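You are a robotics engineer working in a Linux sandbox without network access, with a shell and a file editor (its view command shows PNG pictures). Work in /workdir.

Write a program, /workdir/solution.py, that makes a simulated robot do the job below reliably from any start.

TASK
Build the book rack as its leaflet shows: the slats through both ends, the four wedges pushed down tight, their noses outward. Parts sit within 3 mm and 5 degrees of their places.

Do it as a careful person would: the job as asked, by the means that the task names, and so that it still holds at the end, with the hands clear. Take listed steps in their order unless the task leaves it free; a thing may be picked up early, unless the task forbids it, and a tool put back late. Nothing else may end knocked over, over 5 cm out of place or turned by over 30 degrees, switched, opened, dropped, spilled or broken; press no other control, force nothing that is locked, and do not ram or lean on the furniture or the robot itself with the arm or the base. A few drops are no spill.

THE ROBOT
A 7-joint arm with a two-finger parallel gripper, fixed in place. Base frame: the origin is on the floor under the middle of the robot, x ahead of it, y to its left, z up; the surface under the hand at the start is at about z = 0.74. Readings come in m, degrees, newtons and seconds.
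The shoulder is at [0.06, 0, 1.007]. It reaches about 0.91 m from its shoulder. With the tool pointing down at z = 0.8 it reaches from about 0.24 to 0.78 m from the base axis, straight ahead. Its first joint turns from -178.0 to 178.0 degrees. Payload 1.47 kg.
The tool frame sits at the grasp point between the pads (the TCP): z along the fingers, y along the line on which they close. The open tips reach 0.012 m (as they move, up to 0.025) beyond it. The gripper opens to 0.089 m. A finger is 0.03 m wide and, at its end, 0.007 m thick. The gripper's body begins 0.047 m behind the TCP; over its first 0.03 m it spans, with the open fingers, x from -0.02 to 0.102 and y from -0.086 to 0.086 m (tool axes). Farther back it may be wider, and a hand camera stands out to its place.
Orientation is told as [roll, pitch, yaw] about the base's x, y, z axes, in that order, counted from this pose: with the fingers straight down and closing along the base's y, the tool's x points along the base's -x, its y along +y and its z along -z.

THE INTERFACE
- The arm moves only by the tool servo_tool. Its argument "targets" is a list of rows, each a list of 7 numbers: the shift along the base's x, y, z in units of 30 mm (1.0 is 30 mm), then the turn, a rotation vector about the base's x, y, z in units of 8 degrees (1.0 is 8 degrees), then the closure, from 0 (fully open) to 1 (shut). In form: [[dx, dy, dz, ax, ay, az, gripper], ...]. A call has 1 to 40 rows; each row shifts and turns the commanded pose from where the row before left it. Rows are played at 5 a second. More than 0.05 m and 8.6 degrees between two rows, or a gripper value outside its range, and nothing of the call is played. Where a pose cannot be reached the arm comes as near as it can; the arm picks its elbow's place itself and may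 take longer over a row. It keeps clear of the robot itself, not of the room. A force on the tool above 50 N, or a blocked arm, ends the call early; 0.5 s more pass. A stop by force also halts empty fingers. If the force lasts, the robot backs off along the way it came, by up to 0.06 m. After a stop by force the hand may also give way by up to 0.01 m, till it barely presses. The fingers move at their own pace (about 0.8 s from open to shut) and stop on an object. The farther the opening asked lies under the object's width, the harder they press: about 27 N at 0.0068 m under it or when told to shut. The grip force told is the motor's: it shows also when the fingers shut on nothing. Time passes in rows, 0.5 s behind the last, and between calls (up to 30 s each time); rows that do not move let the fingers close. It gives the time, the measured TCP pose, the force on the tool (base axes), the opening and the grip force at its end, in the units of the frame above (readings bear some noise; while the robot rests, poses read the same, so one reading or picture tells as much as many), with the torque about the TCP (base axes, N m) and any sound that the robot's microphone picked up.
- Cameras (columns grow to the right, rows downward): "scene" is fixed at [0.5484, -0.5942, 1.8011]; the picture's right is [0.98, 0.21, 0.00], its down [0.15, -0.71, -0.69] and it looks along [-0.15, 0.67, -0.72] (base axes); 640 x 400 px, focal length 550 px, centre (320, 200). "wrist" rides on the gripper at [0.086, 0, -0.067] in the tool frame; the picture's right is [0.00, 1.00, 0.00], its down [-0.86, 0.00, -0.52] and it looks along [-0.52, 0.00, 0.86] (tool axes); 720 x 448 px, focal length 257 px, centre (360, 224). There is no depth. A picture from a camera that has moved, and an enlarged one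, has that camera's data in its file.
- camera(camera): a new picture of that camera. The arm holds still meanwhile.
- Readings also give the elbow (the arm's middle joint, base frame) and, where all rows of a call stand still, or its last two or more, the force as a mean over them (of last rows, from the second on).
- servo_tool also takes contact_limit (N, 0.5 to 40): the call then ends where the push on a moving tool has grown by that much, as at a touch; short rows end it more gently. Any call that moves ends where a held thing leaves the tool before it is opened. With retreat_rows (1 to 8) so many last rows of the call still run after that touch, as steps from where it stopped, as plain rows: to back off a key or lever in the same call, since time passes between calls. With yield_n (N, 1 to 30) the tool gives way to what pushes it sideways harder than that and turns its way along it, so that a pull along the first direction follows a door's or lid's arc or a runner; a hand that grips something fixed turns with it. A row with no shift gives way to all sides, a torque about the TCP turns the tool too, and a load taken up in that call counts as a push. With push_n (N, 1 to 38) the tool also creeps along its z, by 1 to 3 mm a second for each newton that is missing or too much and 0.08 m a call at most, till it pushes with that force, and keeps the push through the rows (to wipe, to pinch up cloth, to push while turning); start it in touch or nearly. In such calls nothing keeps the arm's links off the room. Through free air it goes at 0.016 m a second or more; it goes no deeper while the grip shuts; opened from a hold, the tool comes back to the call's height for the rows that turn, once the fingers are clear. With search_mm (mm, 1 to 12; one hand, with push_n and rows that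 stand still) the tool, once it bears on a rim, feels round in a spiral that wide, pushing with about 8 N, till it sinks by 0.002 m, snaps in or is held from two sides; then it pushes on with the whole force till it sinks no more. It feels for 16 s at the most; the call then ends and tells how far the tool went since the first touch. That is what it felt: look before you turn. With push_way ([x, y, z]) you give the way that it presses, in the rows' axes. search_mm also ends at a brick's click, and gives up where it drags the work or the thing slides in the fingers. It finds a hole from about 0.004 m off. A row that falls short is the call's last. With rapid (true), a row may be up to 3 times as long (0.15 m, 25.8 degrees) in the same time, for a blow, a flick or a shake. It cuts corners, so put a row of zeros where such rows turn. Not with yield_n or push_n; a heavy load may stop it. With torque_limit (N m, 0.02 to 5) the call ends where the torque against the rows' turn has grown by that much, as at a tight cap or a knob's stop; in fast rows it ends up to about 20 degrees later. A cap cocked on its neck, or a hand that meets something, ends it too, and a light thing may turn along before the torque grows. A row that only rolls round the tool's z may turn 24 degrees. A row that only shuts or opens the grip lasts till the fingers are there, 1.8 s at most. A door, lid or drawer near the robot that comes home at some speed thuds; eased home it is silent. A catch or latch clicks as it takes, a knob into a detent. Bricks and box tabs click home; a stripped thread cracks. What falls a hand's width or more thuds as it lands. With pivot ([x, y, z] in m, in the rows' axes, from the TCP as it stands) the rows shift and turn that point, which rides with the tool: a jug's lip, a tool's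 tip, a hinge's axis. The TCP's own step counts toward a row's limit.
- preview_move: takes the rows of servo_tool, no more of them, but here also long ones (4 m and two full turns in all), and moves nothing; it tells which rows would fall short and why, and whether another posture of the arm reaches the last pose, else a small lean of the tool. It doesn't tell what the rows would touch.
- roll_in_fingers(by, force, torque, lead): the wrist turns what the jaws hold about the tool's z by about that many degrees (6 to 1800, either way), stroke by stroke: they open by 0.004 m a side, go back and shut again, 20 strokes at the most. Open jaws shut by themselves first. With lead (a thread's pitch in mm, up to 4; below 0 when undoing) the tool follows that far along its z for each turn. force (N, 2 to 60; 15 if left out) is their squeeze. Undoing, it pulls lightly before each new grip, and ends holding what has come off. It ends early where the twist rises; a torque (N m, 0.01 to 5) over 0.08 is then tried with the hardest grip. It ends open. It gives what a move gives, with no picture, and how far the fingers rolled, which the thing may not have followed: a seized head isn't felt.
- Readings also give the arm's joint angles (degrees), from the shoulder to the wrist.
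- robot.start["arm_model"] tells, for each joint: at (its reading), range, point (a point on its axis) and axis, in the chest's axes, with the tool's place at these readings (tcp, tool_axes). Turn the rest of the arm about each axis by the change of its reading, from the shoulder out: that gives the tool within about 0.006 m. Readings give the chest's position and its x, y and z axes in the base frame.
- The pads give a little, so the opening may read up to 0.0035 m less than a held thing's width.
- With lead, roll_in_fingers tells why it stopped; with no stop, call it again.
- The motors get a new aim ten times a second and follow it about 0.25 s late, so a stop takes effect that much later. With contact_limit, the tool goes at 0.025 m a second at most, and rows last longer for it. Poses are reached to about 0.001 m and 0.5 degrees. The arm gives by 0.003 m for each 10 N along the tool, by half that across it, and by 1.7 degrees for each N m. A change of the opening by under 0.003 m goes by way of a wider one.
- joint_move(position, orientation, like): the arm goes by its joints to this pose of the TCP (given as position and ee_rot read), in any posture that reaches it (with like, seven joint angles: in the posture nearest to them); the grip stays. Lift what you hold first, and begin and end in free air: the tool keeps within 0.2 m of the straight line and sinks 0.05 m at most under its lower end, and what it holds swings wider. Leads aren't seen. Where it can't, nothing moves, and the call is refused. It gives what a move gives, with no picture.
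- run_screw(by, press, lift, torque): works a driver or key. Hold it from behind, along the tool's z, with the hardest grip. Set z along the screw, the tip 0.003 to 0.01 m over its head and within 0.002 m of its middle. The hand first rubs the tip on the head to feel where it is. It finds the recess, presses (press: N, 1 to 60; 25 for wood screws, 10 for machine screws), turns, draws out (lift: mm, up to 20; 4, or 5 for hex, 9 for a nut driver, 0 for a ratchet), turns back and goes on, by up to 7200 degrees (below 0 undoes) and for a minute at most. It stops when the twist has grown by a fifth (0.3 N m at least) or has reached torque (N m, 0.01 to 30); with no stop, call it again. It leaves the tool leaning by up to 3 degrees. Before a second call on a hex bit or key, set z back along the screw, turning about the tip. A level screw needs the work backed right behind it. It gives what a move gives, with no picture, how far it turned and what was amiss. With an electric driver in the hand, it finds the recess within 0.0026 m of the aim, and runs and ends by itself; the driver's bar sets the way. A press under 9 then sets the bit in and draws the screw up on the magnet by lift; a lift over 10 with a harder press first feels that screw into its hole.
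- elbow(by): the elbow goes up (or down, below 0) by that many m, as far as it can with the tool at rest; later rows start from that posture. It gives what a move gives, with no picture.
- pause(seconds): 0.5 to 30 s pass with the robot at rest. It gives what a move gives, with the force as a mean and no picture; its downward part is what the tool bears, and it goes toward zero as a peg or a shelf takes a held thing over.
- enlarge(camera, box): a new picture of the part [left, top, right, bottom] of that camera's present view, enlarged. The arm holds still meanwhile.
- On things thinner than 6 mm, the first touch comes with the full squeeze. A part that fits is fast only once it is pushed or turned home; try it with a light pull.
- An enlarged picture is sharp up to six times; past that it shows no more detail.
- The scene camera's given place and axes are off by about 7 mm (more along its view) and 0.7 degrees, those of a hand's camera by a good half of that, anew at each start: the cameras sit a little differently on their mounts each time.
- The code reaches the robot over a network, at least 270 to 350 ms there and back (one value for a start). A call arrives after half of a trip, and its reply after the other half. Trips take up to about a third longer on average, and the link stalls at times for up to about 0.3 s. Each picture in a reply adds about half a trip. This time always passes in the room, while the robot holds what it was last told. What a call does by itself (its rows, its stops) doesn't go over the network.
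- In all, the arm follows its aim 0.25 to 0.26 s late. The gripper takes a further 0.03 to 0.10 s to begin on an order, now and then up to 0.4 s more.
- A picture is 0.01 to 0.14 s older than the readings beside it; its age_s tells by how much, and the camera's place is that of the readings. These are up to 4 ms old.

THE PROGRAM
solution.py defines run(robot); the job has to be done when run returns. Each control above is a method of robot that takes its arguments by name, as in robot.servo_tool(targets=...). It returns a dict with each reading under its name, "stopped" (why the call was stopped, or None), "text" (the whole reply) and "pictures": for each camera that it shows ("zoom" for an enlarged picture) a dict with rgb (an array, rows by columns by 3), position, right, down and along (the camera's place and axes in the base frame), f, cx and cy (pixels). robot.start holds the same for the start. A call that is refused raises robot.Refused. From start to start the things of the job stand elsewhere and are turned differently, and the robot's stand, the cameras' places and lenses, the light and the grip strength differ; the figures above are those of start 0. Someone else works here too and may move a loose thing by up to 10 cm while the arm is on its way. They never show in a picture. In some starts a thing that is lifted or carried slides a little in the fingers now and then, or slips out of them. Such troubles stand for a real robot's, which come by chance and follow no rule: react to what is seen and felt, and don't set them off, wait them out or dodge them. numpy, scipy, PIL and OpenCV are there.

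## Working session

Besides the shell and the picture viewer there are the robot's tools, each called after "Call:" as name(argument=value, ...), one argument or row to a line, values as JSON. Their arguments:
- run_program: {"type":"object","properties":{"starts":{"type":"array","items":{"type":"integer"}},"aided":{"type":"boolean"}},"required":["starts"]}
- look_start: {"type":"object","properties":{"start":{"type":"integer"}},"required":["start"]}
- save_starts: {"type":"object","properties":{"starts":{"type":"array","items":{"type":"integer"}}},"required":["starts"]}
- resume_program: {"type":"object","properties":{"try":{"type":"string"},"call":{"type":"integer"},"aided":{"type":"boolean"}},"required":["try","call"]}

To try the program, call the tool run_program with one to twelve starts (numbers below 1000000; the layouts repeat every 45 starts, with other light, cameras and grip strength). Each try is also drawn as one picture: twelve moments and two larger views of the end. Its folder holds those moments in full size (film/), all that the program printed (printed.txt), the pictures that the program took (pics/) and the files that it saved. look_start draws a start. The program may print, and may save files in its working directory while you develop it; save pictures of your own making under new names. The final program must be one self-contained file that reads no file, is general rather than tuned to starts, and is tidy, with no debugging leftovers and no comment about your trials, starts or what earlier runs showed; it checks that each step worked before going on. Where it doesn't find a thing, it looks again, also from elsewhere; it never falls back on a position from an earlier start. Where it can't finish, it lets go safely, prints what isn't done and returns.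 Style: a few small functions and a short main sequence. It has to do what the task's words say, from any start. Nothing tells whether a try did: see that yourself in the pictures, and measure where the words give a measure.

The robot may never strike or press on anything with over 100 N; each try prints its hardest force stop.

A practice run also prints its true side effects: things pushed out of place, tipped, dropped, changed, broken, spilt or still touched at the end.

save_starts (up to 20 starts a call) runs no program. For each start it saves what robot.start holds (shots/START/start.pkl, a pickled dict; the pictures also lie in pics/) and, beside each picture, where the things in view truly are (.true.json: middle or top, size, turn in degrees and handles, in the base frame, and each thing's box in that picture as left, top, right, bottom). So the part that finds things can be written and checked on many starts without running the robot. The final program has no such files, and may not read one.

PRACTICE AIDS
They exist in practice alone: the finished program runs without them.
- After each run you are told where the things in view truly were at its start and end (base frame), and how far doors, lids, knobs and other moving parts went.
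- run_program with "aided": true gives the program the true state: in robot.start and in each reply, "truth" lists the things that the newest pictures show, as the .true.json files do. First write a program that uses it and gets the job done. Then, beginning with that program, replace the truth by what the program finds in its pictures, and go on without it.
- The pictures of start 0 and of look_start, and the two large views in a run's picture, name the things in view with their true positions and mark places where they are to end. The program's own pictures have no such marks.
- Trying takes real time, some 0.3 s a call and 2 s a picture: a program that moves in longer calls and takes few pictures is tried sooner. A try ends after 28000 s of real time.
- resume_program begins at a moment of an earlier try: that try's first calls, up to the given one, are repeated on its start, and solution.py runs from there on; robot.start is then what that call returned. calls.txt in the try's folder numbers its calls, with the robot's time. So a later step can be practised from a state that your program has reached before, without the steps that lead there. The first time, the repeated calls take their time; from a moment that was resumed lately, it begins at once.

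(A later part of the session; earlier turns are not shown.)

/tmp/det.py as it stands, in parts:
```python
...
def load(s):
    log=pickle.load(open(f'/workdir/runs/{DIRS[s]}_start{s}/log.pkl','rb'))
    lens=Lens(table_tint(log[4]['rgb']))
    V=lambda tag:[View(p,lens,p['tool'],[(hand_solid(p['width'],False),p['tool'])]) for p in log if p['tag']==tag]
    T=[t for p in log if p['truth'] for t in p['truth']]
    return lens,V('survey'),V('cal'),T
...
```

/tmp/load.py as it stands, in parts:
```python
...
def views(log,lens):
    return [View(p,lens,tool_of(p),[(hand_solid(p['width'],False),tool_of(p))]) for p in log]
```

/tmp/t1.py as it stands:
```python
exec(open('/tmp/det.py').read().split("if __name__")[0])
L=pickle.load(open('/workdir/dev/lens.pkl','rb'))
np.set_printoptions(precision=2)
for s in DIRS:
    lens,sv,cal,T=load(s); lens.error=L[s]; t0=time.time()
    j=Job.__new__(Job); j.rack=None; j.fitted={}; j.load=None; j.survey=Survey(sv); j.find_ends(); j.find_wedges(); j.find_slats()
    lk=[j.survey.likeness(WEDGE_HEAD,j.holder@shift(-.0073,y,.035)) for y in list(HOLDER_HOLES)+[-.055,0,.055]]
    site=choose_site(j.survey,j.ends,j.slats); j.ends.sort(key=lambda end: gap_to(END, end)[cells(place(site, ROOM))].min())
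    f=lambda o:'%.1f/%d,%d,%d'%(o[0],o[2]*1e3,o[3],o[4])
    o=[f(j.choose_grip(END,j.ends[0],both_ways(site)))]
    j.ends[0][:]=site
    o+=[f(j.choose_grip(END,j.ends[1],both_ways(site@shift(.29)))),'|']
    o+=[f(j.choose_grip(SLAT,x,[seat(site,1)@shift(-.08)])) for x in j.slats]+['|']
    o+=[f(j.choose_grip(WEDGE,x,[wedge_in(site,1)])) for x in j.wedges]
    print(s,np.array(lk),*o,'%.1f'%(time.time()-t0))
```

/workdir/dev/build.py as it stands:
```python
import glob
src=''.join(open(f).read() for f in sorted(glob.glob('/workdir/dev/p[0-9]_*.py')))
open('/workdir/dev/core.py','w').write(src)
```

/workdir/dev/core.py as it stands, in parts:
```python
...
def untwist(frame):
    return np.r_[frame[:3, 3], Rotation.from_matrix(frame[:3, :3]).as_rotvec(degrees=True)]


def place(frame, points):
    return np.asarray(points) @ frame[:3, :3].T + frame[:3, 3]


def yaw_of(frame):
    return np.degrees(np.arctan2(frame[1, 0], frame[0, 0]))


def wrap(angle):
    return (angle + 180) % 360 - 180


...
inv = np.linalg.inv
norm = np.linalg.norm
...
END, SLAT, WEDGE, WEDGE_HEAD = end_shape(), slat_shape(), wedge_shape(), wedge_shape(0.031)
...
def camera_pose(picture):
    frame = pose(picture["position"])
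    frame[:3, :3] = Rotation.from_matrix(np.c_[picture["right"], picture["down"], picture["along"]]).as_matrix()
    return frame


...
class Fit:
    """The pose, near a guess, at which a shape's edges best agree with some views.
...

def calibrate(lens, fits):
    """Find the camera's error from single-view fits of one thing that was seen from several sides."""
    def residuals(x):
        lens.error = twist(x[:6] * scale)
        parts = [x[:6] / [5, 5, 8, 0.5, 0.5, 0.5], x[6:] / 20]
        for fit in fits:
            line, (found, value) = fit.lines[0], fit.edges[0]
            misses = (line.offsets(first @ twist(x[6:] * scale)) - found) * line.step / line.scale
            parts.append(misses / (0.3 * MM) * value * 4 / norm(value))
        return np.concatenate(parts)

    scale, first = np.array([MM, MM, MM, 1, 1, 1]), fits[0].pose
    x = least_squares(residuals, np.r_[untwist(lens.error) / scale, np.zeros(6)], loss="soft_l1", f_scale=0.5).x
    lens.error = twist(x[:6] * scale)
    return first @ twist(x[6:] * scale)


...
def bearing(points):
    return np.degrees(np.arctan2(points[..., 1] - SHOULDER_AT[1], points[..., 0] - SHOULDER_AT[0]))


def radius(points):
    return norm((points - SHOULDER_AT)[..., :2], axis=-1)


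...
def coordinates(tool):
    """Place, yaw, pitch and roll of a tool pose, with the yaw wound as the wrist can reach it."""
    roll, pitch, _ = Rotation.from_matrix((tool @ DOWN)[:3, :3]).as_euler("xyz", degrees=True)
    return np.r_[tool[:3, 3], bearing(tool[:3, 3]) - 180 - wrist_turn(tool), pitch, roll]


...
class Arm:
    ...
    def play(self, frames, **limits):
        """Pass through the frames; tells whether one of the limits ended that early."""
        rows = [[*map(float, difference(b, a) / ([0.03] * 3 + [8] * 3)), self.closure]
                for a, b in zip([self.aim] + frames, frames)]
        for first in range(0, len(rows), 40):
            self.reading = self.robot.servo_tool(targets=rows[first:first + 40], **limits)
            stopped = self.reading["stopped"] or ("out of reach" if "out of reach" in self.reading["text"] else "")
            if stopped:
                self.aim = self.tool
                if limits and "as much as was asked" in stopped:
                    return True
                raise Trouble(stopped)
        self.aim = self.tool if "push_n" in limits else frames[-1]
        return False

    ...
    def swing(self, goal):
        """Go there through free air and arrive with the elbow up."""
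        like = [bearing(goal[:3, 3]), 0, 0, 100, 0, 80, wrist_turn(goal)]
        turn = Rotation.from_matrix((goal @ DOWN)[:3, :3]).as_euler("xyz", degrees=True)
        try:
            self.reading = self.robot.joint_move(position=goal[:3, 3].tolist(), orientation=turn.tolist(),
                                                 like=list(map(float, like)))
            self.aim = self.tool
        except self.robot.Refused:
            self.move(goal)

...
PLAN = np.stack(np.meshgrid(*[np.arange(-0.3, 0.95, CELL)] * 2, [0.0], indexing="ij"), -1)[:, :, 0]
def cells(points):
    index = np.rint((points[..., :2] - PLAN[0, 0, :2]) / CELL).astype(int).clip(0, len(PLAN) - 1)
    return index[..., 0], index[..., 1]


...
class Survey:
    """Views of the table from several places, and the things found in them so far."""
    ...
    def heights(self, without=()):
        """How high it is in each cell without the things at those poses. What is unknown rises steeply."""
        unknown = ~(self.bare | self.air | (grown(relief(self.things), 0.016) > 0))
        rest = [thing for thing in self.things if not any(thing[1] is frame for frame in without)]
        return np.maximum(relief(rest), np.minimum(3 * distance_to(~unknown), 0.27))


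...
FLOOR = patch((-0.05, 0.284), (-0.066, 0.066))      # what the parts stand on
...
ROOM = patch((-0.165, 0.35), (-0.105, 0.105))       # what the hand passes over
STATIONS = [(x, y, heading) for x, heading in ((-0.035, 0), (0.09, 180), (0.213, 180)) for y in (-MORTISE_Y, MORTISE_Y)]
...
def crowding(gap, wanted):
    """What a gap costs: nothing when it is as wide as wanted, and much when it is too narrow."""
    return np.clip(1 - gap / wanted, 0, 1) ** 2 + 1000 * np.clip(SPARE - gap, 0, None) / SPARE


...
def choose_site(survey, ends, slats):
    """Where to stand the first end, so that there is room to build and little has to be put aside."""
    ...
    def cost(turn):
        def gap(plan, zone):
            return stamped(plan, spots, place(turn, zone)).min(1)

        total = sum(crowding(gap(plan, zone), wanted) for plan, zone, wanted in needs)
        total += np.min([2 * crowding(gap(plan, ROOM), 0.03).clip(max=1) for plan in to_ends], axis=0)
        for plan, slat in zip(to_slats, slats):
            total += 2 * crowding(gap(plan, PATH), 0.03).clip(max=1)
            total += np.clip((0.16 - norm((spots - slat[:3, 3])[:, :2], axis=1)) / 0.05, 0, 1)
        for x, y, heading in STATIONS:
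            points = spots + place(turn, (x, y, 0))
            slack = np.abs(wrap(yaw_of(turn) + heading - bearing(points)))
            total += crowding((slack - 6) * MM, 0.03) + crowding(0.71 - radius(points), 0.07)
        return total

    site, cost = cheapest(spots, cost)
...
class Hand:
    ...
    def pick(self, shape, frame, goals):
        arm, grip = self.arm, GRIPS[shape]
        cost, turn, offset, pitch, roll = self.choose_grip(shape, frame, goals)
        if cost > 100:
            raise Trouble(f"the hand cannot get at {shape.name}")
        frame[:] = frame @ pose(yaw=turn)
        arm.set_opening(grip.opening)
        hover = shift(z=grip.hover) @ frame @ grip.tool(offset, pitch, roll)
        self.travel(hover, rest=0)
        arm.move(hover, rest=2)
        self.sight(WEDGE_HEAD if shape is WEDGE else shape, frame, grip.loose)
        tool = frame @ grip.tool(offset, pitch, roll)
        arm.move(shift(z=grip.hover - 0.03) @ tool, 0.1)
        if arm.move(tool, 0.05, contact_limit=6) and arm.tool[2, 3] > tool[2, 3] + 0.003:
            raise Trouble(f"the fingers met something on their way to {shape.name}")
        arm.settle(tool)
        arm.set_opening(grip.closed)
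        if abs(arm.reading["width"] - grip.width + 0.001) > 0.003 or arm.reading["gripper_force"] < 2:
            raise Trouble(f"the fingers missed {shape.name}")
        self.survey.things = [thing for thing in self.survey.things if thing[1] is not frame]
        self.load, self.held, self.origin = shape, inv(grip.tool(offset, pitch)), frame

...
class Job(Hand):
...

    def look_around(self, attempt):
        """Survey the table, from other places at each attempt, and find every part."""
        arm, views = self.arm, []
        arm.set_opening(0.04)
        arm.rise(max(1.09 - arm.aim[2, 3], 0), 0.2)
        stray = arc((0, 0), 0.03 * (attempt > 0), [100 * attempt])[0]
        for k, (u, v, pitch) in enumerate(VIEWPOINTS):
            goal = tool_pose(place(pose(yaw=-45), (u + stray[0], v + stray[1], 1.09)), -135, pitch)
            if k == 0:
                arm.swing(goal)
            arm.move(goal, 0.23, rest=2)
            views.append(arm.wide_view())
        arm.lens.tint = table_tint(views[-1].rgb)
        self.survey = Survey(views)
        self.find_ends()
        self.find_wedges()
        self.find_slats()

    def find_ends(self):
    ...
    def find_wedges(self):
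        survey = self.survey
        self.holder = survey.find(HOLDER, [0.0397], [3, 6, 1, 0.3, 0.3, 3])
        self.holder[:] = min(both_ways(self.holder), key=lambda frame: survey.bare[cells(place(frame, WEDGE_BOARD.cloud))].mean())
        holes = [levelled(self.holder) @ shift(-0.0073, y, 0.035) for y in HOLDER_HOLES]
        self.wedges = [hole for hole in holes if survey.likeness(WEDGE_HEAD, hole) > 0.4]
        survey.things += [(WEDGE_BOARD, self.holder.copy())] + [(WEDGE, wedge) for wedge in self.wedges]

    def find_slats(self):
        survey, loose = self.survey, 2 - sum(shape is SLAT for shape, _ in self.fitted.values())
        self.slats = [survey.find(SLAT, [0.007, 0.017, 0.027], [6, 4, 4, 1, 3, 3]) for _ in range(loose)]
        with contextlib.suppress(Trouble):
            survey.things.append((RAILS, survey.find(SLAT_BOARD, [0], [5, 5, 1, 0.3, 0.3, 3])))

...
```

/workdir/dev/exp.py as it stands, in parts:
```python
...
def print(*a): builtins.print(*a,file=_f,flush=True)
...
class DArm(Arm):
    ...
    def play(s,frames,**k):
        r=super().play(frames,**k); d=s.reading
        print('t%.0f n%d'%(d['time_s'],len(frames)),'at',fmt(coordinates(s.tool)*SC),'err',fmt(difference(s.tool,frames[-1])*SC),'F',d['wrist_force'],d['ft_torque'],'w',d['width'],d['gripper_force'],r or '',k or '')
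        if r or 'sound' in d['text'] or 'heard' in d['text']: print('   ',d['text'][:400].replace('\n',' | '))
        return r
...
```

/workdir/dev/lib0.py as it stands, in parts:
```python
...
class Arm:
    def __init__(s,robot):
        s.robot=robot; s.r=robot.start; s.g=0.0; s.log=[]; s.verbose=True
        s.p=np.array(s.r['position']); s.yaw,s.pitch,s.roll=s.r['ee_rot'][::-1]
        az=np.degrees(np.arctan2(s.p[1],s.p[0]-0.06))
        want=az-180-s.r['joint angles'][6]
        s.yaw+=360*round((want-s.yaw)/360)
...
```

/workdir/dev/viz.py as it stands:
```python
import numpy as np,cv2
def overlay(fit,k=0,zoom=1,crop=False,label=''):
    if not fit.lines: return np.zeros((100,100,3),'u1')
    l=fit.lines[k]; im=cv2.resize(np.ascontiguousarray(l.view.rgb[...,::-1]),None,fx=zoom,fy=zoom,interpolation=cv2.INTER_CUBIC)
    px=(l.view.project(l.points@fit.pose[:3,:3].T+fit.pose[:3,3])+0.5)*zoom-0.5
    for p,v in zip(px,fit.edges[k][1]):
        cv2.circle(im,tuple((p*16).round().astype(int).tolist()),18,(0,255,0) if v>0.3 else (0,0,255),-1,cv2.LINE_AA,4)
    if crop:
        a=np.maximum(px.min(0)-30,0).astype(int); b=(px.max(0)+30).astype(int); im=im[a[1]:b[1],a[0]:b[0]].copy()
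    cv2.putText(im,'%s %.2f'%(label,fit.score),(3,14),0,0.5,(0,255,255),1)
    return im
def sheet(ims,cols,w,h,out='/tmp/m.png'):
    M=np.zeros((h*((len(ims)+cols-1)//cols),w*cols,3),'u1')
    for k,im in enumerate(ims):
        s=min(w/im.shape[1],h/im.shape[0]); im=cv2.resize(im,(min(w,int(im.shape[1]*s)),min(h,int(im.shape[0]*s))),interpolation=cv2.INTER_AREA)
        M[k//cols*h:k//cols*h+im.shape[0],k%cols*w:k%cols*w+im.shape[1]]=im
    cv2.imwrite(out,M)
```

```bash
cd /workdir/dev
python3 - <<'E'
s=open('p5_plan.py').read()
s=s.replace('''crowding(0.71 - radius(points), 0.07)
        return total
''','''crowding(0.71 - radius(points), 0.07)
        return total + crowding(0.713 - radius(spots + place(turn, (0.288, 0, 0))), 0.03)
''')
open('p5_plan.py','w').write(s)
s=open('p7_job.py').read()
s=s.replace('-0.112','-0.11')
open('p7_job.py','w').write(s)
E
python3 build.py; sed -i 's/shift(.29)/shift(.288)/' /tmp/t1.py; python3 /tmp/t1.py | cut -c1-2,39-
cat > /workdir/dev/hooks.py <<'E'
"""dev only: logging wrappers around core"""
import sys,pickle,builtins,time,traceback,functools
sys.path.insert(0,'/workdir/dev')
import core,viz
from core import *
_f=open('log.txt','w')
def log(*a): builtins.print(*a,file=_f,flush=True)
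def both(*a): log('PRINT',*a); builtins.print(*a)
core.print=both
SC=np.array([1e3,1e3,1e3,1,1,1])
def fmt(x,p=1): return np.array2string(np.asarray(x,float),precision=p,suppress_small=True,max_line_width=200,separator=' ').replace('  ',' ').replace('  ',' ')
def pf(f): return fmt(np.r_[f[:3,3]*1e3,Rotation.from_matrix(f[:3,:3]).as_euler('xyz',degrees=True)])
class St: n=0; calls=0; job=None; depth=0; truth=None; pics=[]
class Proxy:
    def __init__(s,r): s.r=r; s.start=r.start; s.Refused=r.Refused
    def __getattr__(s,k):
        f=getattr(s.r,k)
        def g(**a):
            St.calls+=1
            try: r=f(**a)
            except s.Refused as e: log('REFUSED',k,str(e)[:300]); raise
            if r.get('truth'): St.truth=r['truth']
            if k in('servo_tool','joint_move'):
                lim={x:y for x,y in a.items() if x not in('targets','position','orientation','like')}
                snd=[l for l in r['text'].split('\n') if 'sound' in l or 'heard' in l or 'thud' in l]
                if lim or r['stopped'] or snd or k=='joint_move' or norm(r['wrist_force'])>5 or 'out of reach' in r['text']:
                    log('   c%d t%.0f'%(St.calls,r['time_s']),k[:5],len(a.get('targets',[])),lim,'at',fmt(np.array(r['position'])*1e3),r['ee_rot'],'F',r['wrist_force'],r.get('mean force',''),'w',r['width'],(r['stopped'] or '')[:90],*snd, r['joint angles'] if k=='joint_move' else '')
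            return r
        return g
_fi=Fit.__init__
def fi(f,shape,guess,views,spread,*a,**k):
    _fi(f,shape,guess,views,spread,*a,**k)
    if len(views)>1: St.sv.append('%s %.2f'%(shape.name.split()[-1],f.score)); return
    St.n+=1
    log('   fit',St.n,shape.name,'%.2f'%f.score,'off',fmt(untwist(inv(guess)@f.pose)*SC),'pose',pf(f.pose))
    if f.lines: cv2.imwrite('fit%03d.jpg'%St.n,viz.overlay(f,0,label=str(St.n)),[1,80])
    else: cv2.imwrite('fit%03d.jpg'%St.n,views[0].rgb[...,::-1])
Fit.__init__=fi; St.sv=[]
def trace(cls,name,after=None):
    f=getattr(cls,name)
    def g(s,*a,**k):
        St.job=s if cls is not Arm else St.job
        d=[x.name if isinstance(x,Shape) else pf(x) if getattr(x,'shape',0)==(4,4) else x for x in a if not isinstance(x,(list,View))]
        log(' '*St.depth+'>',name,*d,'c%d'%St.calls); St.depth+=1
        try: r=f(s,*a,**k)
        finally: St.depth-=1
        if after: after(s,r)
        return r
    setattr(cls,name,g)
def surveyed(j,r):
    log('   survey',*St.sv,'| t%.0f'%j.arm.reading['time_s']); St.sv=[]
    log('   ends',*map(pf,j.ends),'slats',*map(pf,j.slats),'wedges',len(j.wedges))
_S=Survey.__init__
def si(s,views):
    St.pics.append((St.calls,[(v.rgb,v.told,v.f,v.centre,v.tool) for v in views],views[0].lens.error.copy()))
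    if St.keep: pickle.dump(St.pics[-1],open('survey%d.pkl'%St.calls,'wb'))
    _S(s,views)
Survey.__init__=si; St.keep=True
def state(j):
    return dict(site=j.site,rack=j.rack,fitted={k:(v[0] is SLAT,v[1]) for k,v in j.fitted.items()},error=j.arm.lens.error,closure=j.arm.closure,mount=j.arm.mount,tint=j.arm.lens.tint)
_la=Job.look_around
def la(j,*a):
    pickle.dump(state(j),open('state%d.pkl'%St.calls,'wb')); return _la(j,*a)
Job.look_around=la
trace(Job,'look_around',surveyed)
trace(Job,'calibrate',lambda j,r:log('   lens',fmt(untwist(j.arm.lens.error)*SC,2)))
trace(Job,'press',lambda j,r:None)
for n in 'stand_first_end fit_slat fit_wedge fit_second_end tighten let_go push_slat'.split(): trace(Job,n)
trace(Hand,'pick',lambda j,r:log('   held: width',j.arm.reading['width'],'grip',j.arm.reading['gripper_force'],pf(j.held)))
trace(Hand,'carry'); trace(Hand,'put')
_rt=core.route
def rt(start,goal,body,*a):
    p=_rt(start,goal,body,*a); log('   route z %.0f..%.0f..%.0f'%(p[0,2]*1e3,p[:,2].max()*1e3,p[-1,2]*1e3),'goal',fmt(coordinates(goal)*SC),'turn %.0f'%(p[-1,3]-p[0,3]),'bend %.0f'%(1e3*norm(p[20,:2]-(p[0,:2]+p[-1,:2])/2)));return p
core.route=rt
_bt=core.bare_tenon
def bt(v,s): r=_bt(v,s); log('   bare %.1f'%(r*1e3)); return r
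core.bare_tenon=bt
def go(robot):
    try: core.run(Proxy(robot))
    except Exception: log(traceback.format_exc()); builtins.print('CRASH',traceback.format_exc()[-300:])
E
cat > /workdir/solution.py <<'E'
import sys
sys.path.insert(0,'/workdir/dev')
import hooks
def run(robot): hooks.go(robot)
E
```

```text
0  0.0/0,0,0 0.0/0,0,0 | 0.0/0,0,0 0.0/0,0,0 | 1.0/0,0,0 1.0/0,0,0 1.0/0,0,0 1.0/0,0,0 7.6
1  0.0/0,0,0 0.0/0,0,0 | 0.0/0,0,0 0.0/0,0,0 | 1.0/0,0,0 1.0/0,0,0 1.0/0,0,0 1.0/0,0,0 7.9
2  0.0/0,0,0 0.0/0,0,0 | 3.0/0,0,-4 0.0/0,0,0 | 1.0/0,0,0 1.0/0,0,0 1.0/0,0,0 1.0/0,0,0 6.9
3  0.0/0,0,0 0.0/0,0,0 | 0.0/0,0,0 0.0/0,0,0 | 1.0/0,0,0 1.0/0,0,0 1.0/0,0,0 4.0/0,0,-6 6.6
4  0.0/0,0,0 0.0/0,0,0 | 0.0/0,0,0 0.0/0,0,0 | 1.0/0,0,0 1.0/0,0,0 1.0/0,0,0 1.0/0,0,0 6.8
5  0.0/0,0,0 0.0/0,0,0 | 0.0/0,0,0 0.0/0,0,0 | 1.0/0,0,0 1.0/0,0,0 1.0/0,0,0 4.1/0,0,-6 7.0
6  0.0/0,0,0 0.0/0,0,0 | 0.8/0,-5,0 2.7/-15,-10,0 | 1.1/0,0,0 1.1/0,0,0 1.1/0,0,0 1.1/0,0,0 7.3
7  0.0/0,0,0 0.0/0,0,0 | 5.7/-30,-10,-4 0.0/0,0,0 | 1.0/0,0,0 1.0/0,0,0 1.0/0,0,0 1.0/0,0,0 7.2
8  0.0/0,0,0 0.0/0,0,0 | 0.0/0,0,0 0.0/0,0,0 | 1.0/0,0,0 1.0/0,0,0 1.0/0,0,0 1.0/0,0,0 7.8Traceback (most recent call last):
  File "/tmp/t1.py", line 8, in <module>
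    site=choose_site(j.survey,j.ends,j.slats); j.ends.sort(key=lambda end: gap_to(END, end)[cells(place(site, ROOM))].min())
  File "/workdir/dev/core.py", line 790, in choose_site
    raise Trouble("there is no room to build")
core.Trouble: there is no room to build
```

```bash
cd /workdir/dev; cat > /tmp/t2.py <<'E'
exec(open('/tmp/det.py').read().split("if __name__")[0])
import core
L=pickle.load(open('/workdir/dev/lens.pkl','rb'))
ims=[]
_c=core.cheapest
def ch(*a):
    global site,cost
    site,cost=_c(*a); return site,0
core.cheapest=ch
for s in (10,6,16):
    lens,sv,cal,T=load(s); lens.error=L[s]
    j=Job.__new__(Job); j.rack=None; j.fitted={}; j.load=None; j.survey=S=Survey(sv); j.find_ends(); j.find_wedges(); j.find_slats()
    choose_site(j.survey,j.ends,j.slats)
    H=S.heights(); im=cv2.applyColorMap(np.uint8(np.sqrt(H/.27)*255),cv2.COLORMAP_JET); im[S.air]=128
    im[abs(radius(PLAN)-.71)<.002]=255
    def draw(pts,c): cv2.polylines(im,[cv2.convexHull(np.int32(np.c_[cells(pts)][:,::-1]).copy())],True,c)
    draw(place(site,FLOOR),(255,255,255)); draw(place(site,ROOM),(160,160,160)); draw(place(site,END.corners),(255,0,255))
    P=place(site,np.array([(x,y,0) for x,y,h in STATIONS]))
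    print(s,cost,radius(P),radius(place(site,(.288,0,0))),abs(wrap(yaw_of(site)+np.array(STATIONS)[:,2]-bearing(P))))
    ims.append(im[:80:-1,:60:-1])
viz.sheet(ims,3,560,540)
E
rm -f /tmp/m.png; python3 /tmp/t2.py
```

```text
10 337.8549643452194 [0.6 0.7 0.6 0.7 0.6 0.7] 0.6835362954837386 [ 95.4  94.9  96.5  95.9 107.8 106.1]
6 1.9954319748513691 [0.4 0.4 0.5 0.5 0.6 0.6] 0.7009328695060001 [ 16.5  25.5 167.6 160.5 170.  164.2]
16 0.6296060977632084 [0.4 0.4 0.5 0.5 0.6 0.6] 0.6940057847661233 [ 32.5  24.  155.  161.9 159.7 165.5]
```

View /tmp/m.png

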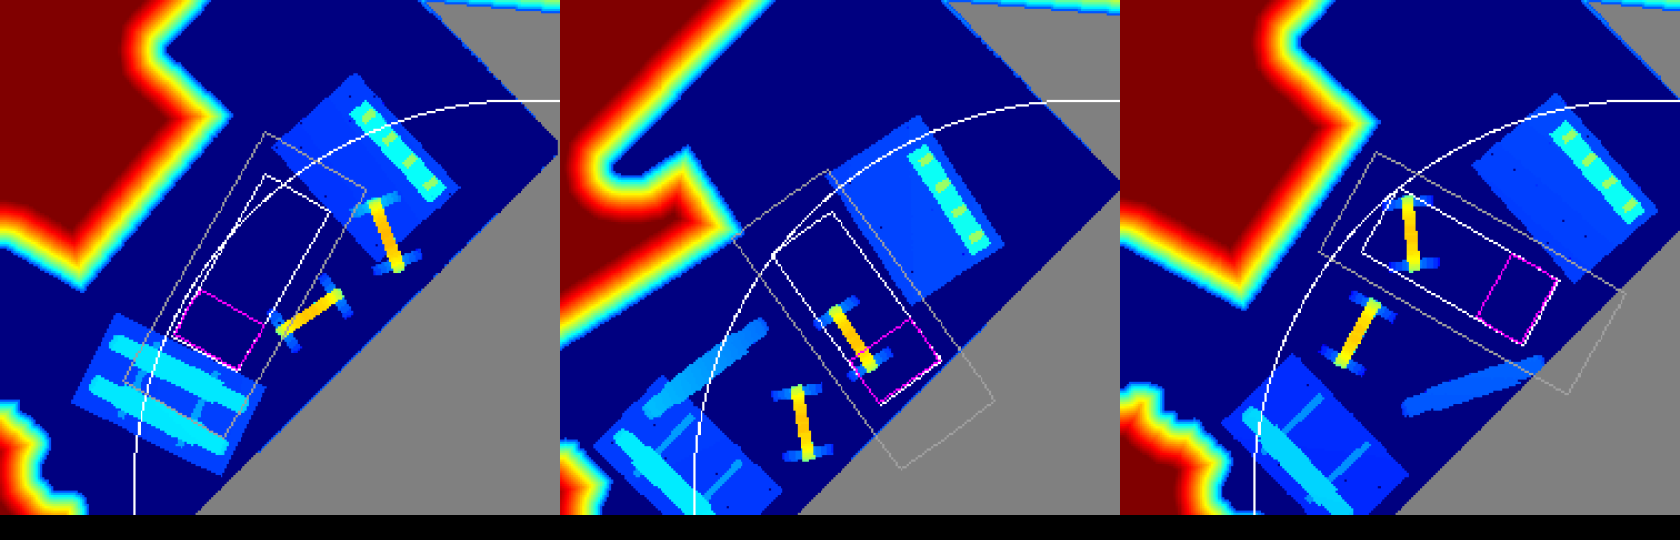

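Call:
run_program(
  starts=[11],
)

```text
start 11: the program ran to its end; ended at 903 s after 505 calls; force stops 0; side effects: none; picture: runs/031_start11/film.png
truly, at the start (base frame, m): rack end middle [0.357, 0.375, 0.802], turned -159.0 degrees; rack end middle [0.435, 0.126, 0.811], turned 24.0 degrees; slat middle [0.068, 0.64, 0.767], turned 51.0 degrees; slat middle [0.134, 0.587, 0.767], turned 51.0 degrees; wedge middle [0.524, 0.064, 0.782], turned -47.0 degrees; wedge middle [0.564, 0.102, 0.782], turned -47.0 degrees; wedge middle [0.605, 0.139, 0.782], turned -47.0 degrees; wedge middle [0.645, 0.177, 0.782], turned -47.0 degrees; slat board middle [0.101, 0.614, 0.75], turned -39.0 degrees; duster middle [-0.115, 0.732, 0.758], its own corners [[-0.116, 0.819, 0.741], [-0.004, 0.764, 0.753], [-0.161, 0.6, 0.741], [-0.22, 0.778, 0.741]], 34% lying open
truly, at the end (base frame, m): rack end middle [0.464, 0.374, 0.802], turned -42.0 degrees; rack end middle [0.331, 0.492, 0.802], turned 138.0 degrees; slat middle [0.42, 0.457, 0.785], turned -42.0 degrees; slat middle [0.376, 0.408, 0.785], turned 138.0 degrees; wedge middle [0.502, 0.384, 0.793], turned -42.0 degrees; wedge middle [0.459, 0.335, 0.793], turned -42.0 degrees; wedge middle [0.293, 0.481, 0.793], turned 138.0 degrees; wedge middle [0.337, 0.531, 0.793], turned 138.0 degrees; book rack leaflet middle [0.508, 0.638, 0.873], turned -41.0 degrees; slat board middle [0.101, 0.614, 0.75], turned -39.0 degrees
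The rack is built.
```

```bash
cd /workdir/runs/031_start11; cut -c1-210 log.txt | head -150
```

```text
> look_around 0 c0
   c3 t6 joint 0 {} at [ 99. 523. 1089.9] [0.1, 21.9, -134.8] F [1.4, -0.1, 0.1]  w 0.0399  [83.6, -3.6, 8.1, 106.5, -17.2, 62.8, 52.5]
   survey end 0.53 end 0.45 end 0.17 end 0.14 end 0.21 holder 0.46 holder 0.15 holder 0.31 holder 0.33 slat 0.64 slat 0.61 board 0.52 board 0.16 board 0.25 board 0.09 | t22
   ends [439.7 122.8 752. -0.2 -0.2 23.6] [361.8 371.5 741.7 0. -0.1 20.7] slats [137. 584. 765.6 0.4 0.1 51.5] [ 70.8 636.5 764.8 -0.1 0. 51.5] wedges 4
> calibrate c13
   route z 1090..1090..1020 goal [ 408.9 292.1 1019.7 -239.1 -10.  0. ] turn -104 bend 0
   route z 1020..1020..934 goal [ 352.3 386.6 934.4 -239.1 20. -0. ] turn 0 bend 0
   route z 934..993..993 goal [ 401.9 420.6 993.1 -129.1 -0.  0. ] turn 110 bend 0
   route z 993..993..932 goal [389.5 362. 932.4 -19.1 25. 0. ] turn 110 bend 0
   route z 932..1011..1011 goal [ 256.9 407.9 1010.8 -19.1 -15. -0. ] turn -0 bend 0
   fit 1 an end 0.59 off [-7.2 2.8 -1.3 0.1 0.2 0.9] pose [354. 371.6 740.4 0.1 0.1 21.6]
   fit 2 an end 0.60 off [-7.3 3.1 -0.9 -0.1 0.5 0.8] pose [353.8 371.7 740.8 -0.1 0.4 21.5]
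   fit 3 an end 0.71 off [ 0. 1.3 -0.8 -0.2 -0. 0.8] pose [361.3 372.6 741. -0.1 -0.1 21.5]
   fit 4 an end 0.53 off [-0.8 8.6 0.3 0.3 -0.1 0.7] pose [358. 379.2 742. 0.3 -0.2 21.4]
   fit 5 an end 0.68 off [-1.2 8.8 -1.3 0. 0.1 0.9] pose [357.6 379.3 740.4 0. 0. 21.6]
   fit 6 an end 0.60 off [ 0.1 0.1 -0.1 0.2 0.1 0. ] pose [357.2 374.9 740.3 0.2 0.1 21.2]
   fit 7 an end 0.61 off [-0.2 -0.1 -0.3 0. 0.1 -0. ] pose [357.1 374.6 740.1 0.1 0.2 21.2]
   fit 8 an end 0.71 off [-0.1 -0. 0.1 -0. -0. -0.1] pose [357.1 374.7 740.5 0. 0. 21.1]
   fit 9 an end 0.54 off [ 0.2 0.1 0.5 0. -0.1 0. ] pose [357.4 375. 740.9 0.1 -0.1 21.2]
   fit 10 an end 0.67 off [ 0. -0.1 -0.1 -0. -0. 0. ] pose [357.3 374.8 740.3 -0. -0. 21.2]
   fit 11 an end 0.59 off [ 0.1 0. -0.1 0.1 0. 0. ] pose [357.3 374.8 740.3 0.1 0.1 21.3]
   fit 12 an end 0.60 off [-0.1 -0.1 -0.2 -0. 0.1 -0. ] pose [357.1 374.7 740.2 -0. 0.1 21.2]
   fit 13 an end 0.71 off [-0.1 -0.1 0.1 -0. -0. -0.1] pose [357.2 374.7 740.4 0. 0. 21.1]
   fit 14 an end 0.53 off [ 0.1 0.2 0.3 0. -0. -0. ] pose [357.3 375. 740.6 0. -0. 21.2]
   fit 15 an end 0.67 off [ 0. -0. -0.1 -0. -0. 0. ] pose [357.3 374.8 740.3 -0. -0. 21.2]
   lens [-2.77 0.28 0.98 -0.07 -0.31 0.23]
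> look_around 0 c23
   c26 t65 joint 0 {} at [ 98.9 523.5 1089.9] [0.0, 22.1, -134.9] F [0.2, -0.3, -0.5]  w 0.0399  [68.2, -3.9, 22.9, 106.7, -16.1, 62.3, 51.9]
   survey end 0.56 end 0.53 holder 0.52 slat 0.65 slat 0.60 board 0.55 | t81
   ends [434.4 125.7 749.6 -0.1 0.2 23.7] [357.5 374.3 740.6 -0.2 0.1 21.3] slats [134.1 587.1 767.9 0. 0.2 51.3] [ 68.8 639.3 767.9 -0.6 0.3 51.4] wedges 4
> stand_first_end c36
 > pick an end [357.5 374.3 740.6 -0.2 0.1 21.3] c36
   route z 1090..1090..917 goal [ 357.6 374.7 898.6 -248.7 0.2 0.1] turn -114 bend 0
   fit 16 an end 0.58 off [-0.2 0.4 -0.4 0.4 -0.1 -0.1] pose [357.2 374.6 740.2 0.2 0.1 21.2]
   c42 t102 servo 8 {'contact_limit': 6} at [357.8 374. 823.7] [0.3, -0.4, 111.1] F [-0.5, -0.1, -0.8]  w 0.0499  
   held: width 0.018 grip 27.9 [ 0. -0. 83. 180. 0. -90.]
 > put c52
  > carry [460. 380. 740. 0. 0. 138.] c52
   route z 881..882..864 goal [ 460. 380. 823. -132. 0. 0.] turn 117 bend 90
   fit 17 an end 0.55 off [ 0.1 -1. 0.9 0.1 -0.2 0.1] pose [460.8 379.9 782.8 0.1 -0.1 137.8]
   c59 t128 servo 4 {'contact_limit': 3} at [458.6 379.2 823.1] [0.2, 0.0, -132.3] F [0.4, 0.3, -2.0]  w 0.018 stopped in row 4: the force on the tool changed by as much as was asked; the commanded pos 
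> look_around 0 c61
   c64 t137 joint 0 {} at [ 99. 523.2 1089.8] [0.0, 22.1, -135.3] F [-0.5, 0.9, -0.6]  w 0.0395  [80.1, -3.7, 11.5, 106.6, -17.2, 62.6, 52.9]
   survey end 0.57 end 0.59 holder 0.53 slat 0.64 slat 0.60 board 0.56 | t153
   ends [458.8 379.3 740.7 0.1 -0.1 137.7] [434.4 125.7 749.6 -0.1 0.1 23.7] slats [134.1 586.9 768.1 0. 0.4 51.3] [ 68.9 639.2 768.2 -0.7 0.1 51.3] wedges 4
> fit_slat -1 c74
 > stand_first_end c74
 > pick a slat [ 68.9 639.2 768.2 -0.7 0.1 51.3] c74
   route z 1090..1090..915 goal [ 68.8 639.4 887.3 51.3 0.1 -0.7] turn 186 bend 0
   fit 18 a slat 0.73 off [ 0. 0.6 -0.5 0.1 0.2 -0. ] pose [ 68.5 639.6 767.6 -0.6 0.3 51.2]
   c80 t177 servo 11 {'contact_limit': 6} at [ 68.1 639.1 787.4] [-0.8, 0.2, 51.3] F [0.3, 0.9, 0.0]  w 0.0595  
   held: width 0.0418 grip 3.6 [ 0. 0. 19.2 180. 0. 180. ]
 > carry [372.7 543. 846. -0.1 -7.9 -42.3] c90
   route z 803..865..865 goal [370.8 544.8 865. -42.3 -7.9 -0.1] turn -93 bend 98
   fit 19 a slat 0.71 off [ 0.1 -0.2 -0.1 0.1 -0.3 -0.1] pose [372.8 541.7 846.3 -0.2 -8. -41.8]
   fit 20 an end 0.70 off [ 0.2 0.1 -0. -0.1 0. -0.3] pose [458.6 379.4 740.6 0. -0.1 137.4]
   fit 21 a slat 0.65 off [-0. 0.1 0.3 0. -0.2 0.1] pose [359.7 514.1 786.6 -0.1 -0.3 -42.2]
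 > push_slat 0.062 c101
   fit 22 a slat 0.50 off [-0.1 0. 0.2 0.1 -0.6 0. ] pose [416. 462. 786.1 -0.1 -0.3 -42.5]
   fit 23 a slat 0.51 off [-0.1 0. 0.2 0.3 -0.6 0.1] pose [416. 462. 786.1 0.1 -0.3 -42.5]
   bare -1.7
   route z 917..941..941 goal [436.9 399.5 940.7 -42.6 10. 0. ] turn 0 bend 0
   fit 24 an end 0.70 off [-1.6 0.4 0.1 -0. 0.2 -0.3] pose [459.5 378. 740.7 0. 0.1 137.1]
   fit 25 a slat 0.72 off [-0.6 -0.4 -2.5 0.1 -1.7 0.2] pose [416. 462.8 783.1 0.1 -1.8 -42.7]
> look_around 0 c110
   c113 t224 joint 0 {} at [ 98.7 523.4 1089.5] [0.0, 22.0, -135.1] F [-1.3, -0.4, 0.4]  w 0.0395  [87.8, -3.6, 4.1, 106.5, -17.6, 62.8, 53.1]
   survey end 0.57 end 0.53 holder 0.53 slat 0.64 board 0.57 | t240
   ends [459.5 377.3 740.5 0. -0.1 137.2] [434.3 125.8 749.6 -0. 0.1 23.7] slats [134. 586.7 767.8 -0.9 0.2 51.3] wedges 4
> fit_slat 1 c123
 > pick a slat [134. 586.7 767.8 -0.9 0.2 51.3] c123
   route z 1090..1090..915 goal [ 133.8 587. 886.9 -128.7 -0.2 0.9] turn 6 bend 0
   fit 26 a slat 0.71 off [-0.4 -0.3 -0.5 -0.1 0.4 -0.1] pose [ 134. 587.2 767.3 0.7 0.2 -128.8]
   c129 t260 servo 11 {'contact_limit': 6} at [134.5 587.3 787.2] [0.9, 0.3, -128.8] F [-0.1, -0.2, 1.0]  w 0.0594  
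   held: width 0.0422 grip 5.1 [ 0. 0. 19.2 180. 0. 180. ]
 > carry [289.2 449.1 845.9 -0. -7.9 -42.8] c139
   route z 803..865..865 goal [287.3 450.9 864.9 -42.8 -7.9 -0. ] turn 86 bend 0
   fit 27 a slat 0.65 off [ 0.1 0. -0.5 -0.1 -0.4 0.1] pose [289.9 448.7 846.7 -0.4 -8.1 -42.7]
   fit 28 an end 0.79 off [ 0.3 0. 0. 0. -0. -0.3] pose [459.3 377.5 740.5 0. -0.1 136.9]
   fit 29 a slat 0.63 off [-0.1 -0.1 0.4 -0. -0.2 -0.1] pose [319. 463.9 786.6 0. -0.3 -42.9]
 > push_slat 0.062 c153
   fit 30 a slat 0.49 off [-0.2 -0.1 0.2 -0. -1. -0. ] pose [372.4 413.7 785.3 0.1 -1. -42.8]
   fit 31 a slat 0.49 off [-0.2 -0.1 0.2 -0.1 -1.1 -0. ] pose [372.4 413.7 785.3 0. -1. -42.8]
   bare -0.2
   route z 917..941..941 goal [437.7 397.7 940.6 -43.1 10. -0. ] turn -0 bend 0
   fit 32 an end 0.71 off [-1.4 -0.9 0. -0. 0.1 1. ] pose [460.9 377.2 740.5 -0. 0. 137.9]
   fit 33 a slat 0.71 off [-1.5 0.7 -2.2 -0. -1.5 -0.6] pose [372.1 413.9 783.4 0. -1.5 -42.7]
> look_around 0 c162
   c165 t310 joint 0 {} at [ 99.2 523.3 1089.6] [0.0, 22.2, -134.8] F [0.5, 0.4, 0.0]  w 0.0394  [76.8, -3.9, 14.6, 106.8, -16.8, 62.3, 52.3]
   survey end 0.56 end 0.48 end 0.19 end 0.16 end 0.16 holder 0.53 board 0.57 | t326
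   ends [460.8 376.5 740.6 0. -0.2 137.9] [434.4 125.7 749.7 0. 0.2 23.8] slats wedges 4
> fit_wedge 0 -1 c175
 > pick a wedge [515.9 72.2 814.7 0. 0. -47.1] c175
   route z 1090..1090..918 goal [ 530.5 56.5 872.7 -227.1 -0.  0. ] turn -92 bend 0
   fit 34 a wedge 0.66 off [ 0.1 0.6 0.3 -0.1 -0.1 0.4] pose [516.4 72.5 815. -0.1 -0.1 -46.7]
   c181 t344 servo 5 {'contact_limit': 6} at [530.7 56.5 812.2] [0.2, -0.3, 133.2] F [0.0, -0.2, 0.5]  w 0.0394  
   held: width 0.0117 grip 28.1 [-21.5 0. -2. 180. 0. -0. ]
 > carry [512.4 374.5 895.4 -0. 0.2 -42.1] c191
   route z 858..893..893 goal [ 528.3 360.1 893.3 -222.1 -0.2 0. ] turn 5 bend 90
   fit 35 a wedge 0.55 off [-1. 0.4 -0.6 -0.1 -0.6 0.1] pose [511.1 376.1 896. -0.1 0.1 -42.1]
   fit 36 an end 0.70 off [ 0.2 -0.4 -0.1 -0. -0. -0.1] pose [460.9 377. 740.5 -0. -0.2 137.8]
   fit 37 a slat 0.59 off [-1. -0.2 -0.8 -0. -0.5 0.1] pose [416.4 461.5 785.1 0. -0.2 -42.1]
   fit 38 a wedge 0.62 off [ 0.3 -0.1 0.4 0. 0.1 -0. ] pose [492.2 392.6 860.3 -0. 0.6 -42.2]
   fit 39 a slat 0.70 off [ 0.3 -0. 0.1 0. 0.1 -0. ] pose [416.6 461.3 785.2 0. -0.2 -42.1]
   c216 t385 servo 6 {'contact_limit': 3} at [508. 379.8 854. ] [0.0, -1.1, 137.8] F [-0.7, 0.2, 1.5]  w 0.0117 stopped in row 4: the force on the tool changed by as much as was asked; the commanded pos 
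   fit 40 a wedge 0.61 off [ 0.4 -0.1 0.4 0. 0.1 -0. ] pose [491.8 393.6 860.1 -0.1 0.2 -42.2]
   fit 41 a slat 0.66 off [ 0. 0.1 -0. -0. -0. 0. ] pose [416.7 461.3 785.1 0. -0.2 -42.1]
   c232 t402 servo 6 {'contact_limit': 3} at [507.4 380.4 843.4] [0.1, -0.5, 137.8] F [-0.2, 0.3, 0.3]  w 0.0117  
   c233 t404 servo 6 {'contact_limit': 4} at [507.7 380.8 829.5] [0.1, -0.7, 137.8] F [-0.5, -0.9, 1.4]  w 0.0117  
 > press [490. 395.1 825.3 0. 0.2 -42.2] c235
   c238 t413 servo 10 {'push_n': 1.5} at [505.8 380.5 852.1] [0.0, -0.2, 137.7] F [0.6, -0.9, 0.7] [0.01, -0.12, 0.49] w 0.0001  
   c239 t416 servo 10 {'push_n': 1.5} at [505.9 380.5 851.6] [0.0, -0.2, 137.7] F [0.6, -0.4, 1.7] [0.25, 0.17, 1.41] w 0.0001  
   c240 t418 servo 10 {'push_n': 2.5} at [505.8 380.4 849.5] [0.0, -0.2, 137.7] F [0.1, -0.7, 2.1] [0.03, -0.19, 1.63] w 0.0001  
> look_around 0 c241
   c244 t426 joint 0 {} at [ 98.8 523.1 1090.6] [-0.1, 22.2, -134.8] F [0.8, 0.2, -0.3]  w 0.0399  [69.7, -4.1, 21.4, 106.8, -16.1, 62.2, 51.7]
   survey end 0.57 end 0.48 end 0.18 end 0.19 end 0.15 holder 0.55 board 0.57 | t442
   ends [461.2 377.3 740.9 0.1 -0.3 138.4] [434. 125.6 750. -0. 0.2 23.6] slats wedges 3
> fit_wedge 0 1 c254
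 > pick a wedge [555.6 109.4 814.7 0. 0. -47.2] c254
   route z 1090..1090..918 goal [ 570.2 93.6 872.7 -227.2 -0.  0. ] turn -92 bend 0
   fit 42 a wedge 0.62 off [-0.3 0.6 0.1 -0.2 -0.1 0.2] pose [555.9 110. 814.8 -0.2 -0.1 -47. ]
   c260 t460 servo 5 {'contact_limit': 6} at [570.5 93.8 812.4] [0.4, -0.1, 132.7] F [-0.9, -0.1, -0.3]  w 0.0399  
   held: width 0.0117 grip 28.3 [-21.5 0. -2. 180. 0. -0. ]
 > carry [469.1 326.4 895.8 -0.1 0.3 -41.6] c262
   route z 858..894..894 goal [ 485.1 312.1 893.7 -221.6 -0.3 0.1] turn 5 bend 57
   fit 43 a wedge 0.54 off [-0.8 0.4 -0.9 -0. -0.8 0.1] pose [469.2 327. 893.9 -0.5 -0.2 -42. ]
   fit 44 an end 0.71 off [-0.2 -0.2 -0.1 -0. -0. -0.2] pose [461.5 377.3 740.9 0.1 -0.3 138.3]
   fit 45 a slat 0.60 off [-2. -0.1 -1.1 0. -0.7 -0.1] pose [371.7 413. 785.3 -0. -0.4 -41.9]
   fit 46 a wedge 0.62 off [ 0.2 -0.1 0.2 0. 0. -0. ] pose [447.5 344.9 860.1 -0.3 0.2 -41.6]
   fit 47 a slat 0.71 off [ 0.6 0.2 0.2 -0. 0.2 0. ] pose [372.3 412.8 785.5 -0.1 -0.2 -41.9]
   c282 t487 servo 6 {'contact_limit': 3} at [464.1 331.3 843.3] [-0.2, -1.0, 138.1] F [-0.6, 0.2, 1.0]  w 0.0117  
   c283 t489 servo 6 {'contact_limit': 4} at [463.1 330.9 830.9] [-0.1, -1.1, 138.1] F [0.3, 0.1, 0.1]  w 0.0117  
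 > press [446.6 346.5 825.6 -0.1 0.3 -41.7] c285
   c289 t499 servo 10 {'push_n': 1.5} at [463. 332.3 853.7] [0.0, -0.6, 138.1] F [-0.2, -0.2, 0.2] [-0.14, -0.03, 0.26] w 0.0001  
   c290 t502 servo 10 {'push_n': 1.5} at [463. 332.7 851.7] [0.0, -0.6, 138.1] F [-0.4, 0.7, 1.9] [0.01, -0.09, 1.06] w 0.0001  
   c291 t505 servo 10 {'push_n': 2.5} at [463.3 332.5 849.4] [0.0, -0.6, 138.1] F [0.1, 0.7, 1.9] [0.12, 0.22, 1.9] w 0.0001  
> look_around 0 c292
   c295 t513 joint 0 {} at [ 99. 523. 1089.9] [0.3, 22.2, -134.9] F [-0.1, 0.2, 0.0]  w 0.0402  [76.6, -3.7, 14.9, 106.6, -17.1, 62.7, 52.6]
   survey end 0.56 end 0.47 end 0.24 end 0.18 end 0.15 holder 0.57 board 0.57 | t529
   ends [461.2 377.2 740.6 -0.1 -0.3 138.4] [432.8 125.4 749.5 -0.1 0.1 23.3] slats wedges 2
> fit_second_end c305
 > pick an end [432.8 125.4 749.5 -0.1 0.1 23.3] c305
   route z 1090..1090..917 goal [ 432.9 125.6 907.5 -246.7 0.1 0.1] turn -112 bend 0
   fit 48 an end 0.61 off [ 0.4 0.5 -0.4 0.3 -0.1 0.2] pose [433. 126.1 749.1 0.3 0. 23.5]
   c311 t550 servo 8 {'contact_limit': 6} at [433.6 125.6 832.4] [-0.2, -0.7, 113.2] F [-0.4, -0.6, 0.5]  w 0.0501  
   held: width 0.0179 grip 27.4 [ 0. -0. 83. 180. 0. -90.]
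 > carry [246. 568.5 742.1 0.1 0.3 -41.6] c321
   route z 879..879..848 goal [ 246.2 568.1 825.1 -131.6 0.1 -0.3] turn 115 bend 165
   fit 49 an end 0.56 off [ 0.1 0.1 0.5 -0.4 -0.1 0.1] pose [246.4 568.6 766.1 -0.6 0.5 -41.7]
   fit 50 a slat 0.66 off [ 0.9 0.7 1.3 -0. 1.3 -0.4] pose [417.2 460.8 785. 0.1 -0.1 -41.9]
   fit 51 a slat 0.73 off [ 2.6 -0.8 -0.8 0.1 -0.1 0.6] pose [373.6 410.6 783.1 0.1 -1.2 -41.6]
```

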